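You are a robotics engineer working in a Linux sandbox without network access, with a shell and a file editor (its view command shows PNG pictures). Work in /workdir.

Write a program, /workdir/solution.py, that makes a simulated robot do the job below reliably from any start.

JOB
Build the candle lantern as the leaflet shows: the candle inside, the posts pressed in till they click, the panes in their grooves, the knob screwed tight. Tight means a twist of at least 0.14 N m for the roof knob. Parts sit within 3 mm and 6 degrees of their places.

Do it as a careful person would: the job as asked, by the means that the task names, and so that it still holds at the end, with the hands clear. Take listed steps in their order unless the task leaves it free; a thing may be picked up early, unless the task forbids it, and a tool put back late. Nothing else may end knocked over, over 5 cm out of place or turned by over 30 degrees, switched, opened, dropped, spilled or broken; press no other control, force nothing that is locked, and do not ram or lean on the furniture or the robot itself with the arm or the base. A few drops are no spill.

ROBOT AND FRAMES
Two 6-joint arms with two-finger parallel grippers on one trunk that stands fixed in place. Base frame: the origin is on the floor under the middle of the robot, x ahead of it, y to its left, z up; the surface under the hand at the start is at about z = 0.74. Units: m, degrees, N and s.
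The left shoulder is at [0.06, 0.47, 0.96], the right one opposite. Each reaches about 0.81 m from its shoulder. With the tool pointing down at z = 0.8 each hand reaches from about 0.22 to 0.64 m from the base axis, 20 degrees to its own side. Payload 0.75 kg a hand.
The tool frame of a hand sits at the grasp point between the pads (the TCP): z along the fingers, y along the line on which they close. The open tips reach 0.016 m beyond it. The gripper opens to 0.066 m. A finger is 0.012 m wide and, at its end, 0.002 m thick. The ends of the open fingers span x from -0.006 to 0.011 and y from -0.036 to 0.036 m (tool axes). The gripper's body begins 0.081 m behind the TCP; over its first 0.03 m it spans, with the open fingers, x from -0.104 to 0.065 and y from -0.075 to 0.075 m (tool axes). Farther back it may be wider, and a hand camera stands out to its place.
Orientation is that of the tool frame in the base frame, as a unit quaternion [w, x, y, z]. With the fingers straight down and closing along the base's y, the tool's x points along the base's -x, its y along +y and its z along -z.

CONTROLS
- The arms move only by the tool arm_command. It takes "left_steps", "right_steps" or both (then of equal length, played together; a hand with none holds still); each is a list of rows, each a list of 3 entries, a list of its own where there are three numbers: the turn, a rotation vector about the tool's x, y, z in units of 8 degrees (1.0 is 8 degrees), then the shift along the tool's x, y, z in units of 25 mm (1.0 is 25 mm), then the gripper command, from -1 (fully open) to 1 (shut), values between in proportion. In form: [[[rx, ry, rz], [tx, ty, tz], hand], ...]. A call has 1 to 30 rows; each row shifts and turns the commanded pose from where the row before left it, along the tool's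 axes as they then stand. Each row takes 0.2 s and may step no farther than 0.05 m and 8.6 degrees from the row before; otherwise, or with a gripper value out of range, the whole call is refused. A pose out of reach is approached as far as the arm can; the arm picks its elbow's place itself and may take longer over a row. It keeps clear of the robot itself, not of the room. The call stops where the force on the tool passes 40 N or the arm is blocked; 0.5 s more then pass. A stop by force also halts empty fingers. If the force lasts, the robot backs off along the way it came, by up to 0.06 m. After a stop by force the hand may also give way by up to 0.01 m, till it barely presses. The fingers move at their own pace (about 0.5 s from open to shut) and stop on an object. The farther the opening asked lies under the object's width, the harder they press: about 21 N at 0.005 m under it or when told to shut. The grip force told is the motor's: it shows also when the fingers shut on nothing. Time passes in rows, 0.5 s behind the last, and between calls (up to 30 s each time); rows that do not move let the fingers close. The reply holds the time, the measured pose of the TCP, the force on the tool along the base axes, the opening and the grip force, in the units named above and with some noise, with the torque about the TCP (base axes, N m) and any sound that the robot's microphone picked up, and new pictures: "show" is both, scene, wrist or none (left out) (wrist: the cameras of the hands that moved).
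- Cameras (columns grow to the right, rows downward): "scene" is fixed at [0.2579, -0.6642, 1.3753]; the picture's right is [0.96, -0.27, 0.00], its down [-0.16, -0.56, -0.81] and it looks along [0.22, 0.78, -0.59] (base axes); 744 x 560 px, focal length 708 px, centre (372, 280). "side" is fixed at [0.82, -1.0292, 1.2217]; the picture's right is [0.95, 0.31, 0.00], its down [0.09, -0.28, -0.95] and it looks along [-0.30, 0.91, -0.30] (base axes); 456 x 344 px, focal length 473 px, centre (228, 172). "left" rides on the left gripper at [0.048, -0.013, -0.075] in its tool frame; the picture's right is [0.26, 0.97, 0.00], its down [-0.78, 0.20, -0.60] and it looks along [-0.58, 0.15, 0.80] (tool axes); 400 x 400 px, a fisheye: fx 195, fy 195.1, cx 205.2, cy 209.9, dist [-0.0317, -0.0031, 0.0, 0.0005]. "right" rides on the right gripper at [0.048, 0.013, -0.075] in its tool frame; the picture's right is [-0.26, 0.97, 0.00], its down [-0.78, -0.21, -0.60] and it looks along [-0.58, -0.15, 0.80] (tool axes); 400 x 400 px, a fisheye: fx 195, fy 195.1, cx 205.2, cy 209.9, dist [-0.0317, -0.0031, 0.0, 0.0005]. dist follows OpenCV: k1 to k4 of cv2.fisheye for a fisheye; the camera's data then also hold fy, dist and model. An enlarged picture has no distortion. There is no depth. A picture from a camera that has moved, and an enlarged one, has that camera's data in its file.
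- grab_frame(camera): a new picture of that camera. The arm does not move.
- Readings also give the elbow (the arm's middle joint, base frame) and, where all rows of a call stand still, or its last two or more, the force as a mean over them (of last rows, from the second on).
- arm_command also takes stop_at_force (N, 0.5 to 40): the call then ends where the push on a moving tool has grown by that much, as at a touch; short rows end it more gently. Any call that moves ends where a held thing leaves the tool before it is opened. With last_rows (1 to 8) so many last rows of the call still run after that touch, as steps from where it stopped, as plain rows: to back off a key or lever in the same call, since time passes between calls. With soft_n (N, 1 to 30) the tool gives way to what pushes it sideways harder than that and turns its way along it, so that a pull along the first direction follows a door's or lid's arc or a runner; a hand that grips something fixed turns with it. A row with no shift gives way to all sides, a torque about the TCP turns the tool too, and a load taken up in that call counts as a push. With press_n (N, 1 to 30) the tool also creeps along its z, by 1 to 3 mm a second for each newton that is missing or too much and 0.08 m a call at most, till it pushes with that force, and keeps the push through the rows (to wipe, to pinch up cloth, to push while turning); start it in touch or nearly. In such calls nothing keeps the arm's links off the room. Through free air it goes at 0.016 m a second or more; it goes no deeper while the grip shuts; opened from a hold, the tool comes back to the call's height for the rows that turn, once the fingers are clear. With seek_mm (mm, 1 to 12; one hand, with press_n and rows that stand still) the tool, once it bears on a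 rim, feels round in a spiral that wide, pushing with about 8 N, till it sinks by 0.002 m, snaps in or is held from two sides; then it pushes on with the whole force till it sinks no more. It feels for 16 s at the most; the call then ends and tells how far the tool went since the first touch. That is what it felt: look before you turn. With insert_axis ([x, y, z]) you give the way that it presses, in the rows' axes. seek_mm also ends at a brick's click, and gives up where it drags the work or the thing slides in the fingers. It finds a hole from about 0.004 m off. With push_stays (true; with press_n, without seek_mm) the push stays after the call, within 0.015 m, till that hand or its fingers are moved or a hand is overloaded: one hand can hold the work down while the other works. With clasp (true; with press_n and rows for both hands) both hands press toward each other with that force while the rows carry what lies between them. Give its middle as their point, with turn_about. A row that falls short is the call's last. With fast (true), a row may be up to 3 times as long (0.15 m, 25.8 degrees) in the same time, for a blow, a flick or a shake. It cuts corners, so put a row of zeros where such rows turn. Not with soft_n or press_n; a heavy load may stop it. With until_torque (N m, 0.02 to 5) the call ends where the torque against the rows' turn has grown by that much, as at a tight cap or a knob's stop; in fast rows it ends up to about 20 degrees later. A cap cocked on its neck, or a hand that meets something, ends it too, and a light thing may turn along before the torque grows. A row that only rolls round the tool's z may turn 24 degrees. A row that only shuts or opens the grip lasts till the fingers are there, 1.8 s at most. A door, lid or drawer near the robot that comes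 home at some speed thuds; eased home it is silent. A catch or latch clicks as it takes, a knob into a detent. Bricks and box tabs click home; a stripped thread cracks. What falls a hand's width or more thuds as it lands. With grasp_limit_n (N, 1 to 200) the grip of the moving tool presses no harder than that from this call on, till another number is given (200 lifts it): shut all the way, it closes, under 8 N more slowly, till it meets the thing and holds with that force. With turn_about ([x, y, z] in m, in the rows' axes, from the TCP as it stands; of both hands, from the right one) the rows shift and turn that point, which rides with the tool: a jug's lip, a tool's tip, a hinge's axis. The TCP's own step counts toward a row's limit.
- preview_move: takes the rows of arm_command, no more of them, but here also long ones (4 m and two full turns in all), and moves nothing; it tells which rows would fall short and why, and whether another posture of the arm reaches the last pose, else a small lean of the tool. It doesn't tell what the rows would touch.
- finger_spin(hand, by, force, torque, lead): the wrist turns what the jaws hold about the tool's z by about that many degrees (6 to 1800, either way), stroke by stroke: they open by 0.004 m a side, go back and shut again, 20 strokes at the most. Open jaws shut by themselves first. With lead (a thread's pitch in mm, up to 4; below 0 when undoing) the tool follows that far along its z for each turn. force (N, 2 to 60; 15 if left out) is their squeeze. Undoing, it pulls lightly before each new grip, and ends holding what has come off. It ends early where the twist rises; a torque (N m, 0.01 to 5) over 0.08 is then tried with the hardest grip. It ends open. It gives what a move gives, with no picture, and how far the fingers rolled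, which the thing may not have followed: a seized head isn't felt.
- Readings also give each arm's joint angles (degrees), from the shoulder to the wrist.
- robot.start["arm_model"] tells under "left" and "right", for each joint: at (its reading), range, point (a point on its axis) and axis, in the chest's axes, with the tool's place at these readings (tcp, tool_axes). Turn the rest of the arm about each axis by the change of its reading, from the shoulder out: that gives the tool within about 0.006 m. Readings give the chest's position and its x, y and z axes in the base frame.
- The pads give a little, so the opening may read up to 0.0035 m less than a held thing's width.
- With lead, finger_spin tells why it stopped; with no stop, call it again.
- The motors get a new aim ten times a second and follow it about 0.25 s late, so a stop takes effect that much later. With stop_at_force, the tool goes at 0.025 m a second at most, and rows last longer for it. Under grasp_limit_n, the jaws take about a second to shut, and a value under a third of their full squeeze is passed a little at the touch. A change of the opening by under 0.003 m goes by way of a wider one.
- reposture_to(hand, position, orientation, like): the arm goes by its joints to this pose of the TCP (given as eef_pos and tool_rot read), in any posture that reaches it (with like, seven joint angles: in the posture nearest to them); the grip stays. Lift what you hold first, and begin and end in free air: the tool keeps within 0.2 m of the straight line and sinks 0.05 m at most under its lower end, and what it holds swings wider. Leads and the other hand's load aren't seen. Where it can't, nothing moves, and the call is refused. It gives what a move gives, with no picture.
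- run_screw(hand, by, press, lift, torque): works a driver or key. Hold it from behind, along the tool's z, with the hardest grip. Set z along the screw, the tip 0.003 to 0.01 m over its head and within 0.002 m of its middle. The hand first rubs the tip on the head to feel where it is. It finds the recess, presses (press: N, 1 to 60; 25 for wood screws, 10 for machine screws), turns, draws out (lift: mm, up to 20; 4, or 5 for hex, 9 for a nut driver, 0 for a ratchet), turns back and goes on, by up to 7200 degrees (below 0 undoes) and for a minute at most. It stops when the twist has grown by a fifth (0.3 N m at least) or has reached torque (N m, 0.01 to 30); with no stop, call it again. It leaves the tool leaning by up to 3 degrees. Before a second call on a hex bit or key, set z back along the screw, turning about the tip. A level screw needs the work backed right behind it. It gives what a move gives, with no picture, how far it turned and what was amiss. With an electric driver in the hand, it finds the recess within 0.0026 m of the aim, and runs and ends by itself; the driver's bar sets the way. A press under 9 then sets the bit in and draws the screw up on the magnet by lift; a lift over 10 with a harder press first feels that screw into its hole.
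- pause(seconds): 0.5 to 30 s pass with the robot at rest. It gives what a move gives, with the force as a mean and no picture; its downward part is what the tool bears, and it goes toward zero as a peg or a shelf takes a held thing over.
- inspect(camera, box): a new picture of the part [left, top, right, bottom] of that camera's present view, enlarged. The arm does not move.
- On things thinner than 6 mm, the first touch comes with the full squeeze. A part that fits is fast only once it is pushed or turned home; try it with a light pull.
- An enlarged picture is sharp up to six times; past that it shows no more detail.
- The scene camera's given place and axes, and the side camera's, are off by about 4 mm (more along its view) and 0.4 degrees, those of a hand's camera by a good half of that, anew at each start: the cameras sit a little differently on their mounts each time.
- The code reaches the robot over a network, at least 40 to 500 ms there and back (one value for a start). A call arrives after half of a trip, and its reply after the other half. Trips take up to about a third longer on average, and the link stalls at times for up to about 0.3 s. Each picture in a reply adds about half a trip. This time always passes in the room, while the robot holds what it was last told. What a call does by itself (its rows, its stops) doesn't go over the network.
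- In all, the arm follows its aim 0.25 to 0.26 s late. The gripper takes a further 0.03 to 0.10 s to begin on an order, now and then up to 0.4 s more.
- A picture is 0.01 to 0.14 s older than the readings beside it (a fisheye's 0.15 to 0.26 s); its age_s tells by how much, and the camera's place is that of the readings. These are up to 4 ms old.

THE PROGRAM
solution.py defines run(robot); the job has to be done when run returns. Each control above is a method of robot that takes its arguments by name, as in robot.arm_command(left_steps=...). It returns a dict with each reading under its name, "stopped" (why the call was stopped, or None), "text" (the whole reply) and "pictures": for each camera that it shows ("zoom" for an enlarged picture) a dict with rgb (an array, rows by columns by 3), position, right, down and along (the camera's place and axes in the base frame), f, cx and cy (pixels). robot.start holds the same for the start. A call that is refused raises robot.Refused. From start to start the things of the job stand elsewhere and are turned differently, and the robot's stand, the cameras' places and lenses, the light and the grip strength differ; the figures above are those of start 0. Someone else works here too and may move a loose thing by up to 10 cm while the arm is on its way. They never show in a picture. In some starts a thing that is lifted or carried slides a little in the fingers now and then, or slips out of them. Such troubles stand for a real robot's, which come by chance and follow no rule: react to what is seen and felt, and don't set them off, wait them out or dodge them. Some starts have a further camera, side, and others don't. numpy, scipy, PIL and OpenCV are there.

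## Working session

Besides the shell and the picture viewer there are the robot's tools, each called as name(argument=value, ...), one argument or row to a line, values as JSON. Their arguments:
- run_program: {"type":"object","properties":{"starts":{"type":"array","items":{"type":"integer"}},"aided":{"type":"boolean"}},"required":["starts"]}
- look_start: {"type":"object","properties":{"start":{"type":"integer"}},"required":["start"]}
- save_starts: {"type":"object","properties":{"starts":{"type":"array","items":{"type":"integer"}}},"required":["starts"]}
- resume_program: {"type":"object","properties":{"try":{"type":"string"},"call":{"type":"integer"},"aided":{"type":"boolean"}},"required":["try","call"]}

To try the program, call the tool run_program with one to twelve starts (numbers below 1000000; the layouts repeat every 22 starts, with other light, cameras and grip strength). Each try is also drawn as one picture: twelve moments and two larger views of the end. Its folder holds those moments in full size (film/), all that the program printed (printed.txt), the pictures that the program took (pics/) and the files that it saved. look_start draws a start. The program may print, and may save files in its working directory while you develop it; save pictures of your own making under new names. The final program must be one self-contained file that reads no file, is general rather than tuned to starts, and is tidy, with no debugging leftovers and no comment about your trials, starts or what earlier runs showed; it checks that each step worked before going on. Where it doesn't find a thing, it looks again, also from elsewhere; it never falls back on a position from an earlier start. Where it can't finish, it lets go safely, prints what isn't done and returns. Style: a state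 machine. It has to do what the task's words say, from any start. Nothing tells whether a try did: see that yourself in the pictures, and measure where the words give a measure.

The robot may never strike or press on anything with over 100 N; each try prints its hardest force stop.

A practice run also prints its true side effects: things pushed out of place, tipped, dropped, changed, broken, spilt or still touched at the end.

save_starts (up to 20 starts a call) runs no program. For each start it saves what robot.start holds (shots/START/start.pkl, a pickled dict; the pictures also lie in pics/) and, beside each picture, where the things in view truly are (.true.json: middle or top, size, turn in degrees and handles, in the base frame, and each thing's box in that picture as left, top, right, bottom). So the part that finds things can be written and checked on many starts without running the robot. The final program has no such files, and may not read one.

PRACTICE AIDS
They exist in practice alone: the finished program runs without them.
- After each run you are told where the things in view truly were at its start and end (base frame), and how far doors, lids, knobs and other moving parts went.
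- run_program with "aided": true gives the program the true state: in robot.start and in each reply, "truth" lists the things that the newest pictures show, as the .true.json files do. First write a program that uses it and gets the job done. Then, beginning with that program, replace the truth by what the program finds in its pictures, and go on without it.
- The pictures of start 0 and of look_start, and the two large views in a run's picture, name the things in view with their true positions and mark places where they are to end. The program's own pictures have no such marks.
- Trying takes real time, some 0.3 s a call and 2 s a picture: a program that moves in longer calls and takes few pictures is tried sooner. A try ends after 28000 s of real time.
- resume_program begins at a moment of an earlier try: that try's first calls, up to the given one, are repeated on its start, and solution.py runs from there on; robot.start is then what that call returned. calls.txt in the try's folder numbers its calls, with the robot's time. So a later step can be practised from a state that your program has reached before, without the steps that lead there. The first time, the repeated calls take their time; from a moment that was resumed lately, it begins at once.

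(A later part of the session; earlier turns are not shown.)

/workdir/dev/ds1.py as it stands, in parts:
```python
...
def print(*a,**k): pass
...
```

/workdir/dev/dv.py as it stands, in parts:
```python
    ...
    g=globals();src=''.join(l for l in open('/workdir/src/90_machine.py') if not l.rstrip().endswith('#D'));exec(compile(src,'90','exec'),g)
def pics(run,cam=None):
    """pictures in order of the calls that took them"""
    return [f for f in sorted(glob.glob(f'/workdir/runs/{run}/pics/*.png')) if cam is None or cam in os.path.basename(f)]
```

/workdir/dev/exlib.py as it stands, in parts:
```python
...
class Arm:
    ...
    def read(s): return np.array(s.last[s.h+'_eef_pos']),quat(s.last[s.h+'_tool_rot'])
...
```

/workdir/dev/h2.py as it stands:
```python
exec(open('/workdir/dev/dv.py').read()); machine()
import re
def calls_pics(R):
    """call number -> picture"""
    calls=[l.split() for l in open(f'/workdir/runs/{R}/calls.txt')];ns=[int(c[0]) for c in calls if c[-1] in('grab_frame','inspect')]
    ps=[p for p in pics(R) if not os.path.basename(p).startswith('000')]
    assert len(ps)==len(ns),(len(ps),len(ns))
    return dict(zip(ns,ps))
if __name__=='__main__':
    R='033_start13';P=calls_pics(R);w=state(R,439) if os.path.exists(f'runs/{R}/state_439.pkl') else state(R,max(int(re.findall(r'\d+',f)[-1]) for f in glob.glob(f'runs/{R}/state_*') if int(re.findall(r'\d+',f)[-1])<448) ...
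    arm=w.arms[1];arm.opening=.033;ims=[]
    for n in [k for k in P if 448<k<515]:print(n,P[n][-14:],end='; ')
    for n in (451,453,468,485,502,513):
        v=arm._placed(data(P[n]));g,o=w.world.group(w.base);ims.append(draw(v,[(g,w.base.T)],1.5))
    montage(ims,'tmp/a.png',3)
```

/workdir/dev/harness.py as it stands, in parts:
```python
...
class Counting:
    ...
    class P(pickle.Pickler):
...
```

```bash
cd /workdir && grep -n "" runs/053_start266/log.txt | sed -n '125,175p' | cut -c1-170; grep -n "" runs/053_start288/log.txt | sed -n '408,436p' | cut -c1-200
```

```text
125:  track candle 0.89 0.74 161 [ 1.2  -0.76 -0.16] [-0.01 -0.02 -0.22]
126:  other frame 0.79 122
127:    settle 2 [-0.5 -3.3 -3. ] [ 55. -60. 118. -35.  35. 114.] [ 0.03  0.08  0.12  0.44 -0.09 -0.04] [1.  0.5 2.1]
128:    settle 3 [1.  0.4 1.2] [ 55. -59. 118. -35.  35. 114.] [ 0.08  0.16  0.16  0.4  -0.06  0.02] [ 0.8  1.7 -2.6]
129:  pinch candle miss [1.  0.4 1.2] opening 37.5
130:  hold 0.94 0.68 133 [-0.17 -0.87 -1.07] [-0.04 -0.47  0.02] 37.5
131:-- carry #137 t=335.8
132:-- align #139 t=347.6
133:  track base 0.92 0.7 235 [ 0.39 -0.66 -0.07] [-0.    0.01 -0.07]
134:  hold 0.83 0.66 135 [-2.42  0.1   2.18] [ 0.09 -1.97 -0.04] 37.5
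135:   slid? 0.98 0.67 [-2.7   0.05  2.2 ] [ 0.11 -2.81 -0.04]
136:  easiest 1 (np.float64(0.8849611972112265), 0)
137:    settle 2 [-0.2  1.2 -1.6] [ 59. -28.  45.   1.  56.  -1.] [ 0.04  0.11  0.7   0.14  0.19 -0.04] [-6.  -8.6 -0.7]
138:  track base 0.96 0.71 224 [-0.15  0.36  0.1 ] [-0.    0.01  0.03]
139:  hold 0.9 0.66 134 [ 0.04  0.06 -0.24] [ 0.06  0.12 -0.02] 37.5
140:  aligned 0.23 [-0.3  -0.04  0.99] off [-0.11 -0.29 18.01] [-0.03 -0.03  0.19]
141:-- insert #144 t=352.7
142:  lower 0.0 push None: [ 2.88 -5.22 13.74] [-1.25 -0.82 -0.01] [0.5 2.3 6.8] 37.4
143:  lower 0.0 push 6: [ 3.05 -6.11 13.46] [-1.37 -0.7   0.06] [ 1.9  1.4 18.4] 37.4
144:  lower -5.0 push 6: [ 4.94 -9.47 13.24] [-2.05 -1.2   0.04] [ 2.4  4.  21.5] 37.4
145:retry: candle 1
146:-- align #148 t=363.9
147:  track base 0.92 0.67 213 [ 0.15 -0.58  0.2 ] [-0.01  0.02 -0.06]
148:  hold 0.87 0.64 135 [-0.46  0.07 -1.08] [ 0.15  1.25 -0.05] 37.4
149:    settle 2 [ 0.7  0.1 -0.6] [ 59. -29.  46.   2.  54.  -1.] [-0.01  0.95  0.44  0.09  0.01 -0.08] [-1.4 -2.1 -2.3]
150:  track base 0.93 0.69 224 [0.31 0.46 0.2 ] [-0.    0.    0.07]
151:  hold 0.92 0.65 135 [-0.48  0.22 -0.83] [ 0.17  1.3  -0.05] 37.4
152:    settle 2 [-0.8  0.2  2.4] [ 59. -28.  47.   1.  53.  -1.] [-0.06  1.04  0.23  0.04  0.09 -0.01] [ 3.8  6.7 -3.1]
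153:    settle 3 [1.5 0.1 0.1] [ 59. -28.  47.   1.  53.  -1.] [-0.    1.02  0.27  0.    0.14 -0.01] [-0.3 -1.1 -1.9]
154:    settle 4 [ 0.1 -1.7 -2.4] [ 59. -28.  47.   1.  53.  -1.] [ 0.03  0.96  0.21 -0.    0.13  0.06] [ 0.2  1.8 -1.6]
155:    settle 5 [ 0.6 -0.8 -1.8] [ 59. -28.  46.   1.  53.  -1.] [0.05 0.91 0.16 0.01 0.19 0.07] [-0.3 -0.6 -1.3]
156:    settle 6 [0.4 0.1 0.2] [ 59. -28.  47.   1.  53.  -1.] [0.06 0.9  0.19 0.01 0.18 0.13] [ 5.9 10.7 -2.1]
157:  aligned 0.43 [0.38 0.13 0.16] off [ 0.07  0.39 18.84] [-0.03 -0.03 -0.23]
158:-- insert #159 t=377.7
159:  lower 0.0 push None: [ 1.68 -3.2  14.43] [-0.96 -0.6   0.18] [-6.2 -9.7  3.8] 37.4
160:  lower 0.0 push 6: [ 2.95 -5.8  14.1 ] [-1.54 -0.63  0.2 ] [ 0.4  1.6 17.2] 37.4
161:  lower -5.0 push 6: [ 4.13 -7.78 13.86] [-1.98 -1.01  0.12] [ 1.8  4.6 21.3] 37.4
162:retry: candle 2
163:-- align #163 t=388.7
164:  track base 0.92 0.7 227 [-0.63 -0.77  0.2 ] [-0.02  0.03 -0.02]
165:  hold 0.84 0.62 134 [-0.79  0.1  -1.37] [ 0.19  1.74 -0.06] 37.4
166:   slid? 0.94 0.65 [-0.96 -0.02 -0.7 ] [ 0.11  3.04 -0.04]
167:  track base 0.94 0.69 226 [0.83 0.92 0.32] [ 0.01 -0.   -0.1 ]
168:  hold 0.78 0.62 135 [-0.77  0.29 -1.5 ] [ 0.13  1.86 -0.04] 37.4
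169:   slid? 0.93 0.65 [-1.    0.2  -0.74] [-0.    3.22 -0.  ]
170:  easiest 1 (np.float64(0.9641671350958534), 0)
171:    settle 2 [-0.1  0.1 -1.5] [ 59. -30.  50.   1.  49.  -1.] [ 0.07  0.7   0.1  -0.01  0.28  0.05] [ 4.6  7.8 -1.3]
172:  aligned 1.18 [-0.13  0.06 -1.47] off [-1.21  0.4  20.47] [ 0.01 -0.02  0.  ]
173:-- insert #168 t=394.8
174:  lower 0.0 push None: [ 1.72 -4.   14.11] [-1.23 -0.77  0.16] [0.5 1.9 5.8] 37.4
175:  lower 0.0 push 6: [ 2.01 -4.68 13.84] [-1.47 -0.91  0.13] [ 0.   1.  19.6] 37.4
408:  plan knob table 0.2 left [638.4 37.6 761.4] yaw -39.5 lean [ 31.3 -25.8] -> [532.4 320.4 761.4] yaw -89.5 lean [  0.3 -40.5]
409:  track knob 0.89 0.57 109 [1.15 0.24 0.  ] [-0. -0.  0.]
410:    settle 2 [-1.8  0.2 -0.8] [-36. -13.  32.  -6.  24.   6.] [-0.1   1.16 -0.18  0.5   0.42 -0.42] [-11.    8.2   1.5]
411:    settle 2 [-1.9  0.7 -1.7] [-36. -10.  31.  -6.  22.   6.] [-0.04  1.24 -0.49  0.69  0.42 -0.61] [ 1.8 -2.2  0.1]
412:    settle 3 [-1.6  0.4 -1.3] [-36. -10.  31.  -6.  22.   6.] [-0.03  1.26 -0.65  0.79  0.44 -0.73] [ 2.2 -2.2  1.1]
413:  pinch knob miss [-1.6  0.4 -1.3] opening 25.9
414:  hold 0.89 0.4 97 [-0.68  0.84 -0.31] [ 0.   -0.12 -0.02] 25.9
415:-- carry #412 t=790.8
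416:   #413 arm_command: stopped in row 11 (left hand): the held thing left the tool; the commanded pose is now the measured one
417:carry: the left arm stopped in row 11 (left hand): the held thing left the tool; the commanded pose is now the measured one
418:== state 413 recover t=793.8 cpu=93
419:  review base 0.52 3890 [ 0.49 -0.71 -0.06] [ 0.11  0.29 -0.16]
420:  review post rack 0.63 218 [-0.4   0.69 -0.11] [-0.    0.01  0.89]
421:  review pane rack 0.6 1406 [0.41 0.19 0.53] [-0.07  0.   -0.03]
422:  search knob 0.45/0.32 [702.4 74.6 739.7] yaw -0.0 lean [-0. -0.]
423:  search knob 0.46/0.45 [708.2 71.8 739.8] yaw -2.6 lean [-0. -0.]
424:  seek knob 0.12 602 [-4.7  -1.63  6.64] [11.29 13.97  0.23]
425:  seek knob 0.08 384 [ 3.48 -3.96 -2.41] [4.78 4.66 0.03]
426:  find knob [(0.45, None), (0.46, None), (0.12, None), (0.12, None)]
427:  seek roof 0.65 1293 [ 1.15 -0.55 -0.2 ] [-0.29 -0.1  -0.01]
428:== state 432 decide t=834.6 cpu=109
429:-- examine #432 t=834.6
430:  stance 0 (0.9, -3)
431:  stance 90 (1.18, -21)
432:  stance 61 (1.15, 158)
433:  stance 180 (1.14, -3)
434:examine: no way found to set the knob upright
435:== state 440 recover t=868.6 cpu=111
436:  review base 0.53 4265 [-0.1   0.35 -0.28] [0.15 0.21 0.07]
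```

```bash
cd /workdir && grep -n "" runs/053_start266/log.txt | sed -n '175,420p' | grep "hold\|slid\|aligned\|lower 0.0 push None\|retry\|plan\|pinch\|state\|seek" | cut -c1-130 | head -120; grep -n "def candle_shape" -A14 src/20_shapes.py;  grep -n "def socket_shape" -A16 src/20_shapes.py
```

```text
177:retry: candle 3
180:  hold 0.89 0.62 135 [-0.18 -0.19 -0.54] [ 0.14  0.84 -0.05] 37.4
183:  hold 0.89 0.63 135 [ 0.13 -0.12 -0.74] [ 0.14  0.84 -0.05] 37.4
184:  aligned 0.23 [-0.48 -0.09  0.11] off [ 0.32 -1.57 18.89] [ 0.1   0.16 -0.02]
186:  lower 0.0 push None: [ 2.7  -5.98 14.34] [-1.27 -0.58  0.19] [2.6 4.5 6.5] 37.4
189:retry: candle 4
192:  hold 0.89 0.63 131 [-0.01 -0.18 -0.77] [ 0.09  1.25 -0.03] 37.4
194:  hold 0.88 0.63 132 [-0.06 -0.19 -0.86] [ 0.09  1.26 -0.03] 37.4
197:  aligned 0.26 [ 0.33  0.29 -0.97] off [ 0.31  1.55 19.97] [ 0.16  0.05 -0.06]
199:  lower 0.0 push None: [ 3.88 -4.11 14.84] [-1.33 -0.7   0.13] [ -6.7 -11.8   3.9] 37.4
202:retry: candle 5
205:  hold 0.84 0.61 134 [-0.22 -0.02 -1.14] [ 0.14  1.43 -0.05] 37.4
206:   slid? 0.95 0.63 [-0.74 -0.11 -0.01] [ 0.11  3.   -0.04]
208:  hold 0.8 0.6 130 [-0.92  0.67 -1.23] [ 0.13  1.61 -0.06] 37.4
209:   slid? 0.92 0.64 [-1.42  0.57 -0.05] [ 0.05  3.47 -0.03]
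212:  aligned 0.62 [-0.2   0.27 -0.39] off [-1.4  -0.59 19.39] [ 0.05 -0.04 -0.11]
214:  lower 0.0 push None: [ 2.22 -7.64 14.09] [-1.34 -0.7  -0.04] [ -7.3 -11.9   5.3] 37.4
217:retry: candle 6
220:  hold 0.9 0.63 127 [ 0.26 -0.39 -0.39] [ 0.13  0.6  -0.05] 37.4
224:  hold 0.87 0.63 129 [ 0.36 -0.52 -0.38] [ 0.14  0.65 -0.05] 37.4
230:  aligned 0.23 [-0.49 -0.12 -0.22] off [ 1.03 -0.82 19.22] [-0.15 -0.01 -0.1 ]
232:  lower 0.0 push None: [ 3.68 -4.6  14.24] [-1.19 -0.69  0.32] [-5.9 -7.7  4.4] 37.4
235:retry: candle 7
238:  hold 0.81 0.6 129 [ 0.19 -0.35 -0.85] [ 0.17  1.27 -0.07] 37.4
239:   slid? 0.92 0.61 [-0.29 -0.56  0.16] [ 0.1   2.89 -0.04]
241:  hold 0.84 0.61 129 [-0.02 -0.3  -0.99] [ 0.16  1.28 -0.07] 37.4
242:   slid? 0.93 0.62 [-0.18 -0.37 -0.47] [ 0.16  2.52 -0.06]
248:  aligned 0.11 [-0.24 -1.19 -1.13] off [ 0.32  0.25 20.13] [-0.31 -0.03  0.14]
250:  lower 0.0 push None: [ 2.9  -3.97 14.77] [-1.34 -0.64  0.29] [-2.6 -2.6  6.6] 37.4
253:retry: candle 8
255:== state 226 recover t=502.1 cpu=84
264:  hold 0.8 0.63 134 [-0.42 -1.08 -0.98] [ 0.22  1.29 -0.08] 37.4
265:   slid? 0.94 0.71 [-0.97 -1.28  0.08] [ 0.15  2.88 -0.05]
272:== state 249 decide t=557.9 cpu=86
274:  plan candle seat 0.74 right [295.2 -244.2 778.9] yaw -25.5 lean [17.7 -8.4] -> [379.3 65.6 801.9] yaw 58.1 lean [10.3 16.6]
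276:  pinch candle miss [-0.2  0.5  1.2] opening 37.4
277:  hold 0.95 0.68 132 [-0.14 -0.97 -0.75] [-0.03 -0.37  0.01] 37.4
281:  hold 0.84 0.62 111 [ 5.55  0.04 -0.07] [ 0.16  0.91 -0.06] 37.4
282:   slid? 0.91 0.69 [ 5.34 -0.03  1.07] [ 0.06  1.95 -0.02]
284:  hold 0.37 0.3 108 [ 2.52 -0.49  0.25] [-0.34  0.11  0.12] 37.4
285:   slid? 0.91 0.68 [ 5.52 -0.05  0.64] [ 0.   1.9 -0. ]
292:  aligned 0.65 [0.43 1.7  1.84] off [-1.3   1.18 17.16] [ 0.23  0.25 -0.02]
294:  lower 0.0 push None: [ 2.11 -3.22 14.46] [-1.02 -0.51  0.03] [-2.1 -3.1  3.6] 37.4
297:retry: candle 1
300:  hold 0.88 0.67 136 [-0.82  0.14 -0.13] [ 0.05  0.83 -0.02] 37.5
302:  hold 0.91 0.67 136 [-0.29  0.37  0.12] [ 0.03  0.83 -0.01] 37.5
308:  aligned 0.18 [ 0.61  0.27 -3.62] off [ 0.05  0.67 22.62] [-0.2  -0.17  0.01]
310:  lower 0.0 push None: [ 3.12 -4.63 14.24] [-1.33 -0.81  0.06] [3.3 5.5 7.2] 37.4
313:retry: candle 2
316:  hold 0.8 0.64 136 [-0.59  0.53 -0.15] [ 0.09  1.54 -0.03] 37.5
317:   slid? 0.91 0.67 [-0.75  0.36  0.96] [ 0.01  2.81 -0.  ]
319:  hold 0.79 0.64 136 [-0.24  0.27 -0.27] [ 0.07  1.53 -0.03] 37.5
320:   slid? 0.92 0.67 [-0.34  0.13  0.83] [ 0.01  2.86 -0.  ]
324:  aligned 0.63 [-0.45 -0.03  0.56] off [-1.28  0.08 18.44] [-0.11  0.01  0.  ]
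326:  lower 0.0 push None: [ 1.25 -4.16 13.65] [-1.15 -0.74  0.14] [-3.6 -3.9  5.9] 37.1
329:retry: candle 3
332:  hold 0.84 0.65 138 [-0.87  0.07 -0.44] [ 0.02  1.05 -0.01] 37.8
333:   slid? 0.91 0.66 [-0.99 -0.03  0.25] [-0.03  1.88  0.01]
336:  hold 0.86 0.66 138 [-1.06  0.15 -0.61] [ 0.03  0.99 -0.01] 37.8
342:  aligned 0.77 [ 0.42 -0.65 -0.14] off [ 1.24 -1.04 19.14] [ 0.04 -0.09  0.04]
344:  lower 0.0 push None: [ 3.96 -6.48 14.77] [-1.48 -0.81  0.38] [-4.2 -6.2  7.7] 37.5
347:retry: candle 4
350:  hold 0.8 0.63 137 [-0.93  0.51 -0.74] [ 0.12  1.62 -0.05] 37.5
351:   slid? 0.89 0.66 [-1.06  0.36  0.33] [ 0.03  3.07 -0.01]
354:  hold 0.82 0.63 137 [-1.12  0.29 -0.81] [ 0.04  1.63 -0.02] 37.5
355:   slid? 0.87 0.66 [-1.21  0.14  0.17] [-0.05  3.07  0.02]
360:  aligned 0.37 [-0.32  0.1  -1.08] off [ 0.18  0.89 20.08] [-0.07  0.01 -0.18]
362:  lower 0.0 push None: [ 3.17 -3.94 15.  ] [-1.44 -0.87 -0.05] [1.4 3.5 6.7] 37.6
365:retry: candle 5
368:  hold 0.81 0.61 138 [-1.34  0.19 -1.25] [ 0.1   1.9  -0.04] 37.6
369:   slid? 0.88 0.66 [-1.43 -0.01 -0.04] [-0.01  3.71  0.  ]
372:  hold 0.8 0.6 138 [-1.5  -0.01 -1.06] [ 0.14  1.81 -0.07] 37.7
373:   slid? 0.93 0.66 [-1.7  -0.27  0.35] [ 0.05  3.68 -0.03]
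377:  aligned 1.45 [-0.33  0.23  1.44] off [-1.43 -0.72 17.56] [-0.14  0.11 -0.31]
379:  hold 0.87 0.65 139 [ 0.35  0.27 -0.27] [-0.04  0.02  0.02] 37.6
380:  aligned 0.78 [ 0.02  0.21 -1.03] off [-1.24 -0.43 20.03] [-0.13  0.06  0.27]
382:  lower 0.0 push None: [ 1.52 -4.79 14.07] [-1.25 -0.73  0.24] [-2.2 -3.7  4.4] 37.7
385:retry: candle 6
388:  hold 0.89 0.65 139 [ 0.03  0.44 -0.75] [ 0.03  1.03 -0.01] 37.7
390:  hold 0.86 0.65 139 [-0.12  0.45 -0.56] [ 0.04  0.94 -0.02] 37.7
392:  aligned 0.53 [-0.17 -0.25  0.08] off [ 1.3  -0.6  18.92] [0.06 0.17 0.08]
394:  lower 0.0 push None: [ 4.52 -4.86 14.46] [-1.31 -0.74  0.11] [-5.5 -8.5  3.5] 37.7
397:retry: candle 7
400:  hold 0.84 0.63 125 [ 0.44  0.19 -0.96] [ 0.11  1.39 -0.06] 37.1
401:   slid? 0.93 0.65 [ 0.32  0.11 -0.03] [ 0.05  2.87 -0.03]
405:  hold 0.87 0.64 139 [-0.13  0.44 -0.87] [ 0.03  1.32 -0.01] 37.6
411:  aligned 0.32 [ 0.57 -1.44 -1.16] off [ 0.92  0.85 20.16] [-0.15 -0.26  0.19]
413:  lower 0.0 push None: [ 3.93 -5.08 14.91] [-1.64 -1.09  0.08] [-4.9 -5.6  6.9] 37.7
416:retry: candle 8
418:== state 359 recover t=757.3 cpu=98
150:def candle_shape():
151-    s = Shape(2.5)
152-    s.circle(18, 62, weight=0.7)
153-    s.circle(19.5, 60.6, weight=0.5)
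154-    s.circle(19.5, 1, weight=0.7)
155-    s.flank(19.5, 4, 58)
156-    s.drum(19.7, 0, 60.6)
157-    return s
158-
159-
160-def wick_shape():
161-    s = Shape(0.7)
162-    s.flank(0.8, 63.5, 68)
163-    return s
164-
140:def socket_shape():
141-    s = Shape(2.5)
142-    s.circle(23, 16)
143-    s.circle(21.4, 16, weight=0.5)
144-    s.circle(23, 0.3, weight=0.7)
145-    s.flank(23, 2, 14)
146-    s.drum(23.3, 0, 15.6)
147-    return s
148-
149-
150-def candle_shape():
151-    s = Shape(2.5)
152-    s.circle(18, 62, weight=0.7)
153-    s.circle(19.5, 60.6, weight=0.5)
154-    s.circle(19.5, 1, weight=0.7)
155-    s.flank(19.5, 4, 58)
156-    s.drum(19.7, 0, 60.6)
```

```bash
cd /workdir && ls runs/053_start266/pics | grep png | sed -n 25,60p | tr '\n' ' '; python3 - <<'E'
import cv2,glob,os,numpy as np
ps=sorted(glob.glob('/workdir/runs/053_start266/pics/*.png'))
E
cat > dev/q5.py <<'E'
exec(open('/workdir/dev/h2.py').read().split("if __name__")[0])
R='053_start266';P=calls_pics(R);print([(n,os.path.basename(p)) for n,p in P.items() if 66<n<135])
ims=[]
for n in [n for n in P if 69<n<77][:1]+[n for n in P if 97<n<104][:1]+[n for n in P if 124<n<129][:1]:
    im=cv2.imread(P[n]);ims.append(cv2.resize(im[80:320,80:320],None,fx=2.2,fy=2.2,interpolation=cv2.INTER_CUBIC))
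cv2.imwrite('tmp/a.png',np.hstack(ims))
E
python3 dev/q5.py
```

```text
059_left.png 063_left.png 067_left.png 087_left.png 089_left.png 096_left.png 1001_right.png 1002_right.png 1012_right.png 1015_right.png 1025_right.png 1027_right.png 1037_right.png 1039_right.png 103_scene.png 1049_right.png 104_zoom.png 1052_right.png 1061_right.png 1065_right.png 106_left.png 108_left.png 110_left.png 114_right.png 116_right.png 119_right.png 121_right.png 127_right.png 129_right.png 133_right.png 140_right.png 142_right.png 153_right.png 155_right.png 163_right.png 166_right.png [(69, '087_left.png'), (71, '089_left.png'), (77, '096_left.png'), (83, '1001_right.png'), (84, '1002_right.png'), (86, '1012_right.png'), (88, '1015_right.png'), (90, '1025_right.png'), (93, '1027_right.png'), (95, '1037_right.png'), (97, '1039_right.png'), (99, '103_scene.png'), (104, '1049_right.png'), (106, '104_zoom.png'), (110, '1052_right.png'), (116, '1061_right.png'), (118, '1065_right.png'), (128, '106_left.png'), (130, '108_left.png')]
```

View /workdir/tmp/a.png

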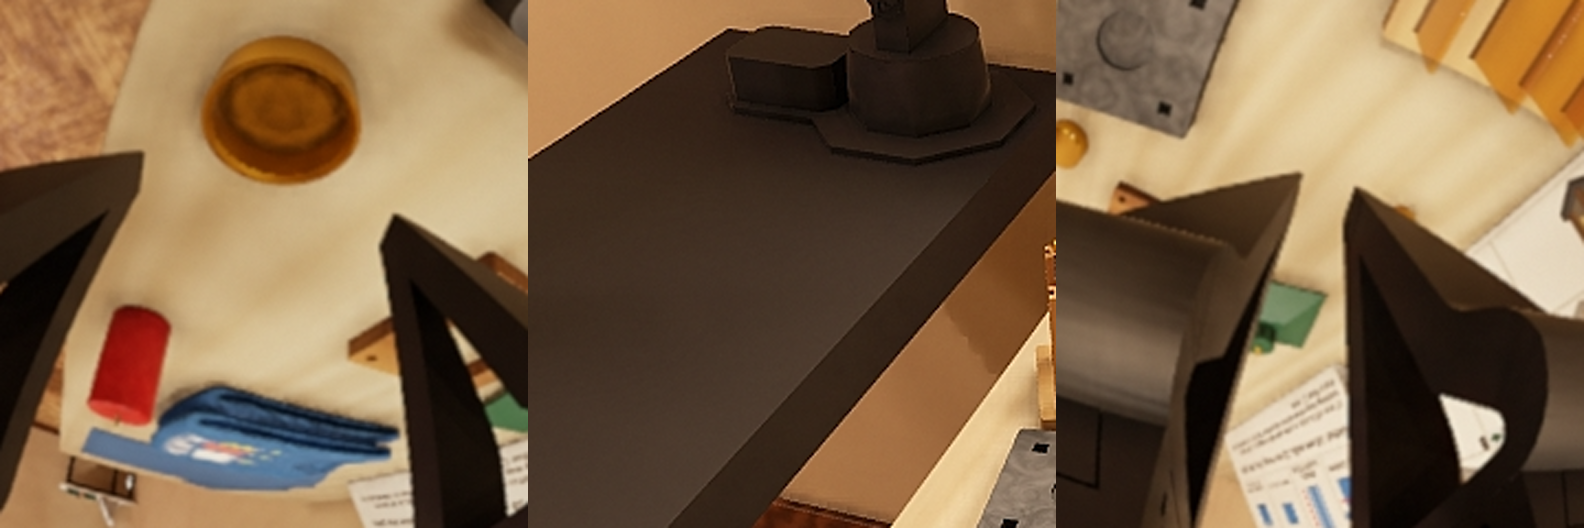

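```bash
cd /workdir && sed -i "s/^def pics(run,cam=None):/def pics(run,cam=None):/" dev/dv.py && tail -4 dev/dv.py && python3 - <<'E'
import cv2,numpy as np
ims=[]
for n in ('121_right','129_right','166_right'):
    im=cv2.imread(f'/workdir/runs/053_start266/pics/{n}.png');ims.append(cv2.resize(im[60:300,80:320],None,fx=2.2,fy=2.2,interpolation=cv2.INTER_CUBIC))
cv2.imwrite('/workdir/tmp/a.png',np.hstack(ims))
E
```

```text
    g=globals();src=''.join(l for l in open('/workdir/src/90_machine.py') if not l.rstrip().endswith('#D'));exec(compile(src,'90','exec'),g)
def pics(run,cam=None):
    """pictures in order of the calls that took them"""
    return [f for f in sorted(glob.glob(f'/workdir/runs/{run}/pics/*.png')) if cam is None or cam in os.path.basename(f)]
```

View /workdir/tmp/a.png

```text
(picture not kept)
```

```bash
cd /workdir && cat src/55_find.py && sed -n 1,110p src/20_shapes.py && sed -n 296,310p src/20_shapes.py
```

```text
# ---------------------------------------------------------------- finding things

ON_TABLE = np.r_[0.01, 0.01, 0.3 * MM, 0.1 * DEG, 0.1 * DEG, 6 * DEG]
ASKEW = np.r_[5 * MM, 5 * MM, 5 * MM, 8 * DEG, 8 * DEG, 6 * DEG]
IN_SLOT = np.r_[6 * MM, 4 * MM, 12 * MM, 7 * DEG, 6 * DEG, 4 * DEG]
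FOLDS = {"base": 4, "frame": 4, "roof": 4, "post rack": 4, "pane rack": 2}
PRESENT, FOUND = 0.36, 0.45
TILE = 0.075
TILES = [(x, y) for x in np.arange(0.27, 0.74, TILE) for y in np.arange(-0.31, 0.40, TILE)]


def alone(thing):
    return [(thing.shape, np.eye(4))]


def sits(fit, T):
    """Whether the fit shows a part resting level at T."""
    off = gap(T, fit.T)
    return fit.match > PRESENT and max(norm(off[:2]), abs(off[2])) < 4.5 * MM and norm(off[3:5]) < 3.5 * DEG


def slotted(fit, T):
    """Whether the fit clearly shows a pane in the slot or grooves at T; other straight edges can look much like one."""
    return fit.merit > 1.1 and (np.abs(gap(T, fit.T)) < IN_SLOT).all()


def seek(views, world, thing, T):
    """The fit of a part that rests at T, or else stands near it, perhaps high or askew."""
    group, others = alone(thing), world.solids([thing])
    fit = refine(views, group, T, ASKEW, others)
    print("  seek", thing.kind, round(fit.match, 2), fit.count, fmt(gap(T, fit.T)))  #D
    if sits(fit, T):
        return Fit(T, fit.count, fit.support, fit.match)
    starts = [sweep(views, group, lifted(T, lift), 0.012, 0.0015, others=others)[0] for lift in (0.0, 0.005)]
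    return max([fit] + [refine(views, group, start, ASKEW, others) for start in starts], key=lambda fit: fit.match)


def find(scanned, views, world, thing):
    """Looks for a lost thing on the table and in its nests, and puts it where it shows best."""
    may_lie, options = thing.kind in TOPPLED and world.edge is not None, []
    if thing.kind not in ("post", "pane"):
        for shape in [SHAPES[thing.kind]] + (TOPPLED[thing.kind][:1] if may_lie else []):
            thing.shape = shape
            options.append((search(scanned, views, world, thing), shape, None, PRESENT if may_lie else FOUND))
    thing.shape = SHAPES[thing.kind]
    for holder, local in thing.nests:
        T = holder.T @ local if holder else local
        if not (holder and holder.root.lost or any(apart(twin.T, T) < 0.01 for twin in world.all(thing.kind))):
            fit = seek(views, world, thing, T)
            options += [(fit, thing.shape, holder, PRESENT)] if thing.kind != "pane" or slotted(fit, T) else []
    print("  find", thing.kind, [(round(float(fit.match), 2), holder and holder.kind) for fit, _, holder, _ in options])  #D
    options = [(fit, shape, holder) for fit, shape, holder, least in options if fit.match > least]
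    if options:
        fit, thing.shape, holder = max(options, key=lambda option: option[0].match)
        thing.unsure = may_lie and holder is None
        if thing.home is None or apart(fit.T, thing.T) > 0.03:
            thing.home = fit.T
        thing.put(fit.T if holder else on_table(place_of(fit.T)), holder)


def wick_score(view, shape, T):
    """How clearly the view shows a wick on a lying candle's top; middling as far as that is hidden."""
    wick, body = [(WICK, shape.stance)], [(shape, T)]
    share = len(Outline(view, wick, T, body)) / max(1, len(Outline(view, wick, T)))
    print("  wick", round(share, 2), round(sweep([view], wick, T, 0.002, 0.0003, others=body, blur=1)[1], 2))  #D
    return share * sweep([view], wick, T, 0.002, 0.0003, others=body, blur=1)[1] + (1 - share) * 0.25


def find_stance(views, world, thing):
    """Finds out from close views whether a round part stands or lies, and which way."""
    others, options = world.solids([thing]), []
    for shape in [SHAPES[thing.kind], *TOPPLED[thing.kind]]:
        group = [(shape, np.eye(4))]
        for yaw in np.arange(0, 360, 15) * DEG if 0 < shape.tilt < 3 else [0.0]:
            starts = [sweep([view], group, thing.T, 0.016, 0.001, [yaw], others, 2.5)[0] for view in views]
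            fits = [refine([view], group, start, ON_TABLE, others) for view, start in zip(views, starts)]
            score = np.average([fit.merit for fit in fits], weights=[1 + fit.count for fit in fits])
            options.append((score, shape, max(fits, key=lambda fit: fit.support * fit.count)))
        print("  stance", round(shape.tilt / DEG), max((round(float(s), 2), round(yaw_of(f.T) / DEG)) for s, o, f in options if o is shape))  #D
    score, shape, fit = max(options, key=lambda option: option[0])
    if score < 0.9:
        thing.lose()
        raise Trouble(f"the {thing.kind} cannot be made out on the table")
    thing.shape, thing.unsure = shape, False
    ways = [on_table(place_of(fit.T) + (0, 0, half)) for half in (0, math.pi)]
    lying_candle = thing.kind == "candle" and shape.tilt
    thing.put(max(ways, key=lambda T: sum(wick_score(view, shape, T) for view in views)) if lying_candle else ways[0])


def fair_share(group):
    """How many points of a group's outline must be in view for a match to be trusted."""
    return 0.3 * sum(len(shape.points) for shape, _ in group)


def candidates(views, world, thing):
    """For each tile of the table, the free place where the thing matches the pictures best; the best first."""
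    group, _ = world.group(thing, panes=True)
    if thing.kind in FOLDS:
        step, blur, yaws = 0.005, 2.5, np.arange(0, 360 / FOLDS[thing.kind], 9) * DEG
    else:
        step, blur, yaws = 0.003, 1.5, np.arange(0, 360, 24) * DEG if thing.shape.tilt else [0.0]
    span = np.arange(step / 2, TILE, step) - TILE / 2
    found, berth = [], thing.shape.corners.max(0)[:2].min() - 0.012
    for tile in TILES:
        spots = np.array([(x, y) for x in span for y in span]) + tile
        for other in world.roots():
            spots = spots[box_distances(place_of(other.T), other.shape, spots) > berth]
        best = (0.0, None)
        for yaw in yaws if len(spots) else ():
            T = on_table((*tile, yaw))
            poses = np.repeat(T[None], len(spots), axis=0)
            poses[:, :2, 3] = spots
            scores = mean_scores([Outline(view, group, T) for view in views], poses, blur, fair_share(group))
            best = max(best, (scores.max(), poses[scores.argmax()]), key=lambda entry: entry[0])
        found += [best] if best[0] > 0 else []
    return [T for _, T in sorted(found, key=lambda entry: -entry[0])]


def search(scanned, views, world, thing):
    """The best fit in all the views of those places for a lost thing that the scanned views suggest.

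    Edges on the rim of a known thing do not count, and a place near where it was last seen counts for more.
    """
    group, others = world.group(thing, panes=True)
    yaws = np.arange(-4, 5, 4) * DEG if thing.kind in FOLDS or thing.shape.tilt else [0.0]
    fits = []
    for T in candidates(scanned, world, thing)[:12]:
        T, _ = sweep(scanned, group, T, 0.006, 0.0015, yaws)
        fit = refine(views, group, T, ON_TABLE, others, reaches=(3, 2))
        outlines = [Outline(view, group, fit.T, others, 4 * MM) for view in views]
        least = max(fair_share(group), 0.4 * sum(len(Outline(view, group, fit.T)) for view in views))
        if clearance([(thing.shape, fit.T)], others) > -3 * MM:
            near = thing.home is not None and apart(fit.T, thing.T) < 0.13
            fits.append(Fit(fit.T, fit.count, fit.support, mean_scores(outlines, [fit.T], 1, least)[0] + 0.06 * near))
    fits.sort(key=lambda fit: -fit.match)  #D
    if fits: print("  search", thing.kind, "%.2f/%.2f" % (fits[0].match, max([0] + [f.match for f in fits if apart(f.T, fits[0].T) > 0.015])), show(fits[0].T))  #D
    return max(fits, key=lambda fit: fit.match, default=Fit(thing.T))


def near_edge(views, world):
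    """The x of the table's near edge."""
    line = Shape()
    line.line((0, -250, 0), (0, 350, 0))
    xs = np.arange(0.17, min(thing.T[0, 3] for thing in world.roots()), 0.001)
    scores = []
    for part in np.array_split(xs, 8):
        poses = [on_table((x, 0, 0)) for x in part]
        outlines = [Outline(view, [(line, np.eye(4))], poses[len(poses) // 2], world.solids()) for view in views]
        scores += list(mean_scores(outlines, poses, 1))
    print("  edge", xs[np.argmax(scores)].round(3), np.round(np.max(scores), 2), np.round(np.max(np.array(scores)[np.abs(xs - xs[np.argmax(scores)]) > 0.008]), 2))  #D
    return float(xs[np.argmax(scores)])


def find_clutter(views, world):
    """Points of the table that are covered by something other than the kit: most views show them in a strange tint."""
    xs, ys = np.arange(world.edge + 0.01, 0.7, 0.01), np.arange(-0.34, 0.54, 0.01)
    points = np.array([(x, y, TABLE) for x in xs for y in ys])
    seen, strange = np.zeros((2, len(points)))
    for view in views:
        pixels = view.project(points)
        shown = view.shows(pixels) & (apply(inv(view.T), points)[:, 2] > 0.01)
        for shape, T in world.solids() + view.blockers:
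            shown[shown] = ~shape.hides(apply(inv(T), points[shown]), apply(inv(T), view.T[:3, 3]), 4 * MM)
        if shown.sum() > 100:
            u, v = np.rint(pixels[shown]).astype(int).T
            tints = view.tone[v, u] / view.tone[v, u].sum(1, keepdims=True)
            strange[shown] += np.linalg.norm(tints - np.median(tints, axis=0), axis=1) > 0.05
            seen += shown
    return points[(seen >= 2) & (strange > 0.6 * seen), :2]


# ---------------------------------------------------------------- the parts' shapes

class Shape:
    """Edges, round flanks and convex solids of a part. Given in mm, kept in m; z is up from its seat."""

    def __init__(self, spacing=3.0, clear=False):
        self.spacing, self.clear = spacing, clear
        self.corners = np.zeros((0, 3))
        self.points = np.zeros((0, 3))
        self.tangents = np.zeros((0, 3))
        self.weights = np.zeros(0)
        self.ids = np.zeros(0, int)
        self.flanks = []
        self.solids = []
        self.middle, self.radius = np.zeros(3), 0.0
        self.tilt, self.stance = 0.0, np.eye(4)

    def _edge(self, points, tangents, weight):
        self.ids = np.r_[self.ids, np.full(len(points), len(self.ids))]
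        self.points = np.vstack([self.points, points * MM])
        self.tangents = np.vstack([self.tangents, tangents])
        self.weights = np.r_[self.weights, np.full(len(points), weight)]

    def line(self, a, b, weight=1.0, trim=1.0, spacing=None):
        a, b = np.array(a, float), np.array(b, float)
        length = norm(b - a)
        count = max(2, round((length - 2 * trim) / (spacing or self.spacing)) + 1)
        along = np.linspace(trim, length - trim, count)[:, None]
        self._edge(a + unit(b - a) * along, np.tile(unit(b - a), (count, 1)), weight)

    def rectangle(self, hx, hy, z, at=(0, 0), **how):
        corners = [(at[0] + sx * hx, at[1] + sy * hy, z) for sx, sy in CORNERS]
        for k in range(4):
            self.line(corners[k - 1], corners[k], **how)

    def circle(self, radius, z, at=(0, 0), weight=1.0):
        count = max(12, round(2 * math.pi * radius / self.spacing))
        a = np.arange(count) * 2 * math.pi / count
        self._edge(np.c_[at[0] + radius * np.cos(a), at[1] + radius * np.sin(a), np.full(count, z)],
                   np.c_[-np.sin(a), np.cos(a), np.zeros(count)], weight)

    def flank(self, radius, low, high, at=(0, 0), weight=1.0):
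        heights = np.linspace(low, high, max(3, round((high - low) / self.spacing) + 1))
        self.flanks.append((np.array(at) * MM, radius * MM, heights * MM, weight))

    def hull(self, corners):
        corners = np.array(corners, float) * MM
        self.solids.append(np.unique(ConvexHull(corners).equations.round(7), axis=0))
        self.corners = np.vstack([self.corners, corners])
        self.middle = (self.corners.min(0) + self.corners.max(0)) / 2
        self.radius = np.linalg.norm(self.corners - self.middle, axis=1).max()

    def block(self, hx, hy, low, high, at=(0, 0)):
        self.hull([(at[0] + sx * hx, at[1] + sy * hy, z) for sx, sy in CORNERS for z in (low, high)])

    def drum(self, radius, low, high):
        self.hull([(radius * math.cos(a), radius * math.sin(a), z)
                   for a in np.arange(12) * math.pi / 6 for z in (low, high)])

    def toppled(self, tilt):
        """The same part leaning by tilt toward x, with its middle over the origin and its lowest point at z = 0."""
        other, R = copy.copy(self), rot_y(tilt)
        other.tilt, other.stance = tilt, pose(-R @ self.middle * (1, 1, 0) - UP * (self.corners @ R[2]).min(), R)
        other.points, other.corners = apply(other.stance, self.points), apply(other.stance, self.corners)
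        other.middle, other.tangents = apply(other.stance, self.middle), self.tangents @ R.T
        other.solids = [planes @ inv(other.stance) for planes in self.solids]
        return other

    def samples(self, eye):
        """Edge points with tangents, weights and edge numbers; round flanks as seen from eye."""
        parts = [(self.points, self.tangents, self.weights, self.ids)]
        for k, (at, radius, heights, weight) in enumerate(self.flanks):
            d = apply(inv(self.stance), eye)[:2] - at
            if norm(d) > 1.05 * radius:
                for side in (-1, 1):
                    a = math.atan2(d[1], d[0]) + side * math.acos(radius / norm(d))
                    xy = at + radius * np.array([math.cos(a), math.sin(a)])
                    n = len(heights)
                    points = apply(self.stance, np.c_[np.tile(xy, (n, 1)), heights])
                    tangents = np.tile(self.stance[:3, 2], (n, 1))
                    parts.append((points, tangents, np.full(n, weight), np.full(n, -4 * k - side - 2)))
        return [np.concatenate(column) for column in zip(*parts)]

    def hides(self, points, eye, margin=0.0):
        """Which points lie behind one of the solids, swollen by the margin, seen from eye."""
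        hidden = np.zeros(len(points), bool)
        rays = eye - points
        share = np.clip(((self.middle - points) * rays).sum(1) / (rays * rays).sum(1), 0, 1)
        if not (np.linalg.norm(points + share[:, None] * rays - self.middle, axis=1) < self.radius + margin).any():
            return hidden
        for planes in self.solids:
            depth = points @ planes[:, :3].T + planes[:, 3] + 0.15 * MM - margin
            rate = rays @ planes[:, :3].T
            rate[np.abs(rate) < 1e-12] = 1e-12
            t = -depth / rate
            enter = np.where(rate < 0, t, 0).max(axis=1)
            leave = np.where(rate > 0, t, 1).min(axis=1)
            hidden |= np.maximum(enter, 0) < np.minimum(leave, 1)
        return hidden

    def distance(self, points):
        """How near the nearest of the points comes to the solids, at the least."""
        if not len(points):
            return 1.0
        return min((points @ planes[:, :3].T + planes[:, 3]).max(axis=1).min() for planes in self.solids)


CORNERS = ((1, 1), (-1, 1), (-1, -1), (1, -1))
FINGERS = {side: finger_shape(side) for side in (-1, 1)}
LENSES = {side: lens_shape(side) for side in (-1, 1)}
PALM = palm_shape()
WICK = wick_shape()
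LINK = link_shape(300)
PLATE = plate_shape()
SHAPES = {"base": base_shape(), "socket": socket_shape(), "candle": candle_shape(), "post": post_shape(),
          "pane": pane_shape(), "frame": frame_shape(), "roof": roof_shape(), "knob": knob_shape(),
          "post rack": post_rack_shape(), "pane rack": pane_rack_shape()}
# The other ways in which a round part that has fallen may come to rest.
TOPPLED = {kind: [SHAPES[kind].toppled(tilt * DEG) for tilt in tilts]
           for kind, tilts in {"knob": (90, 61, 180), "candle": (90,)}.items()}
```

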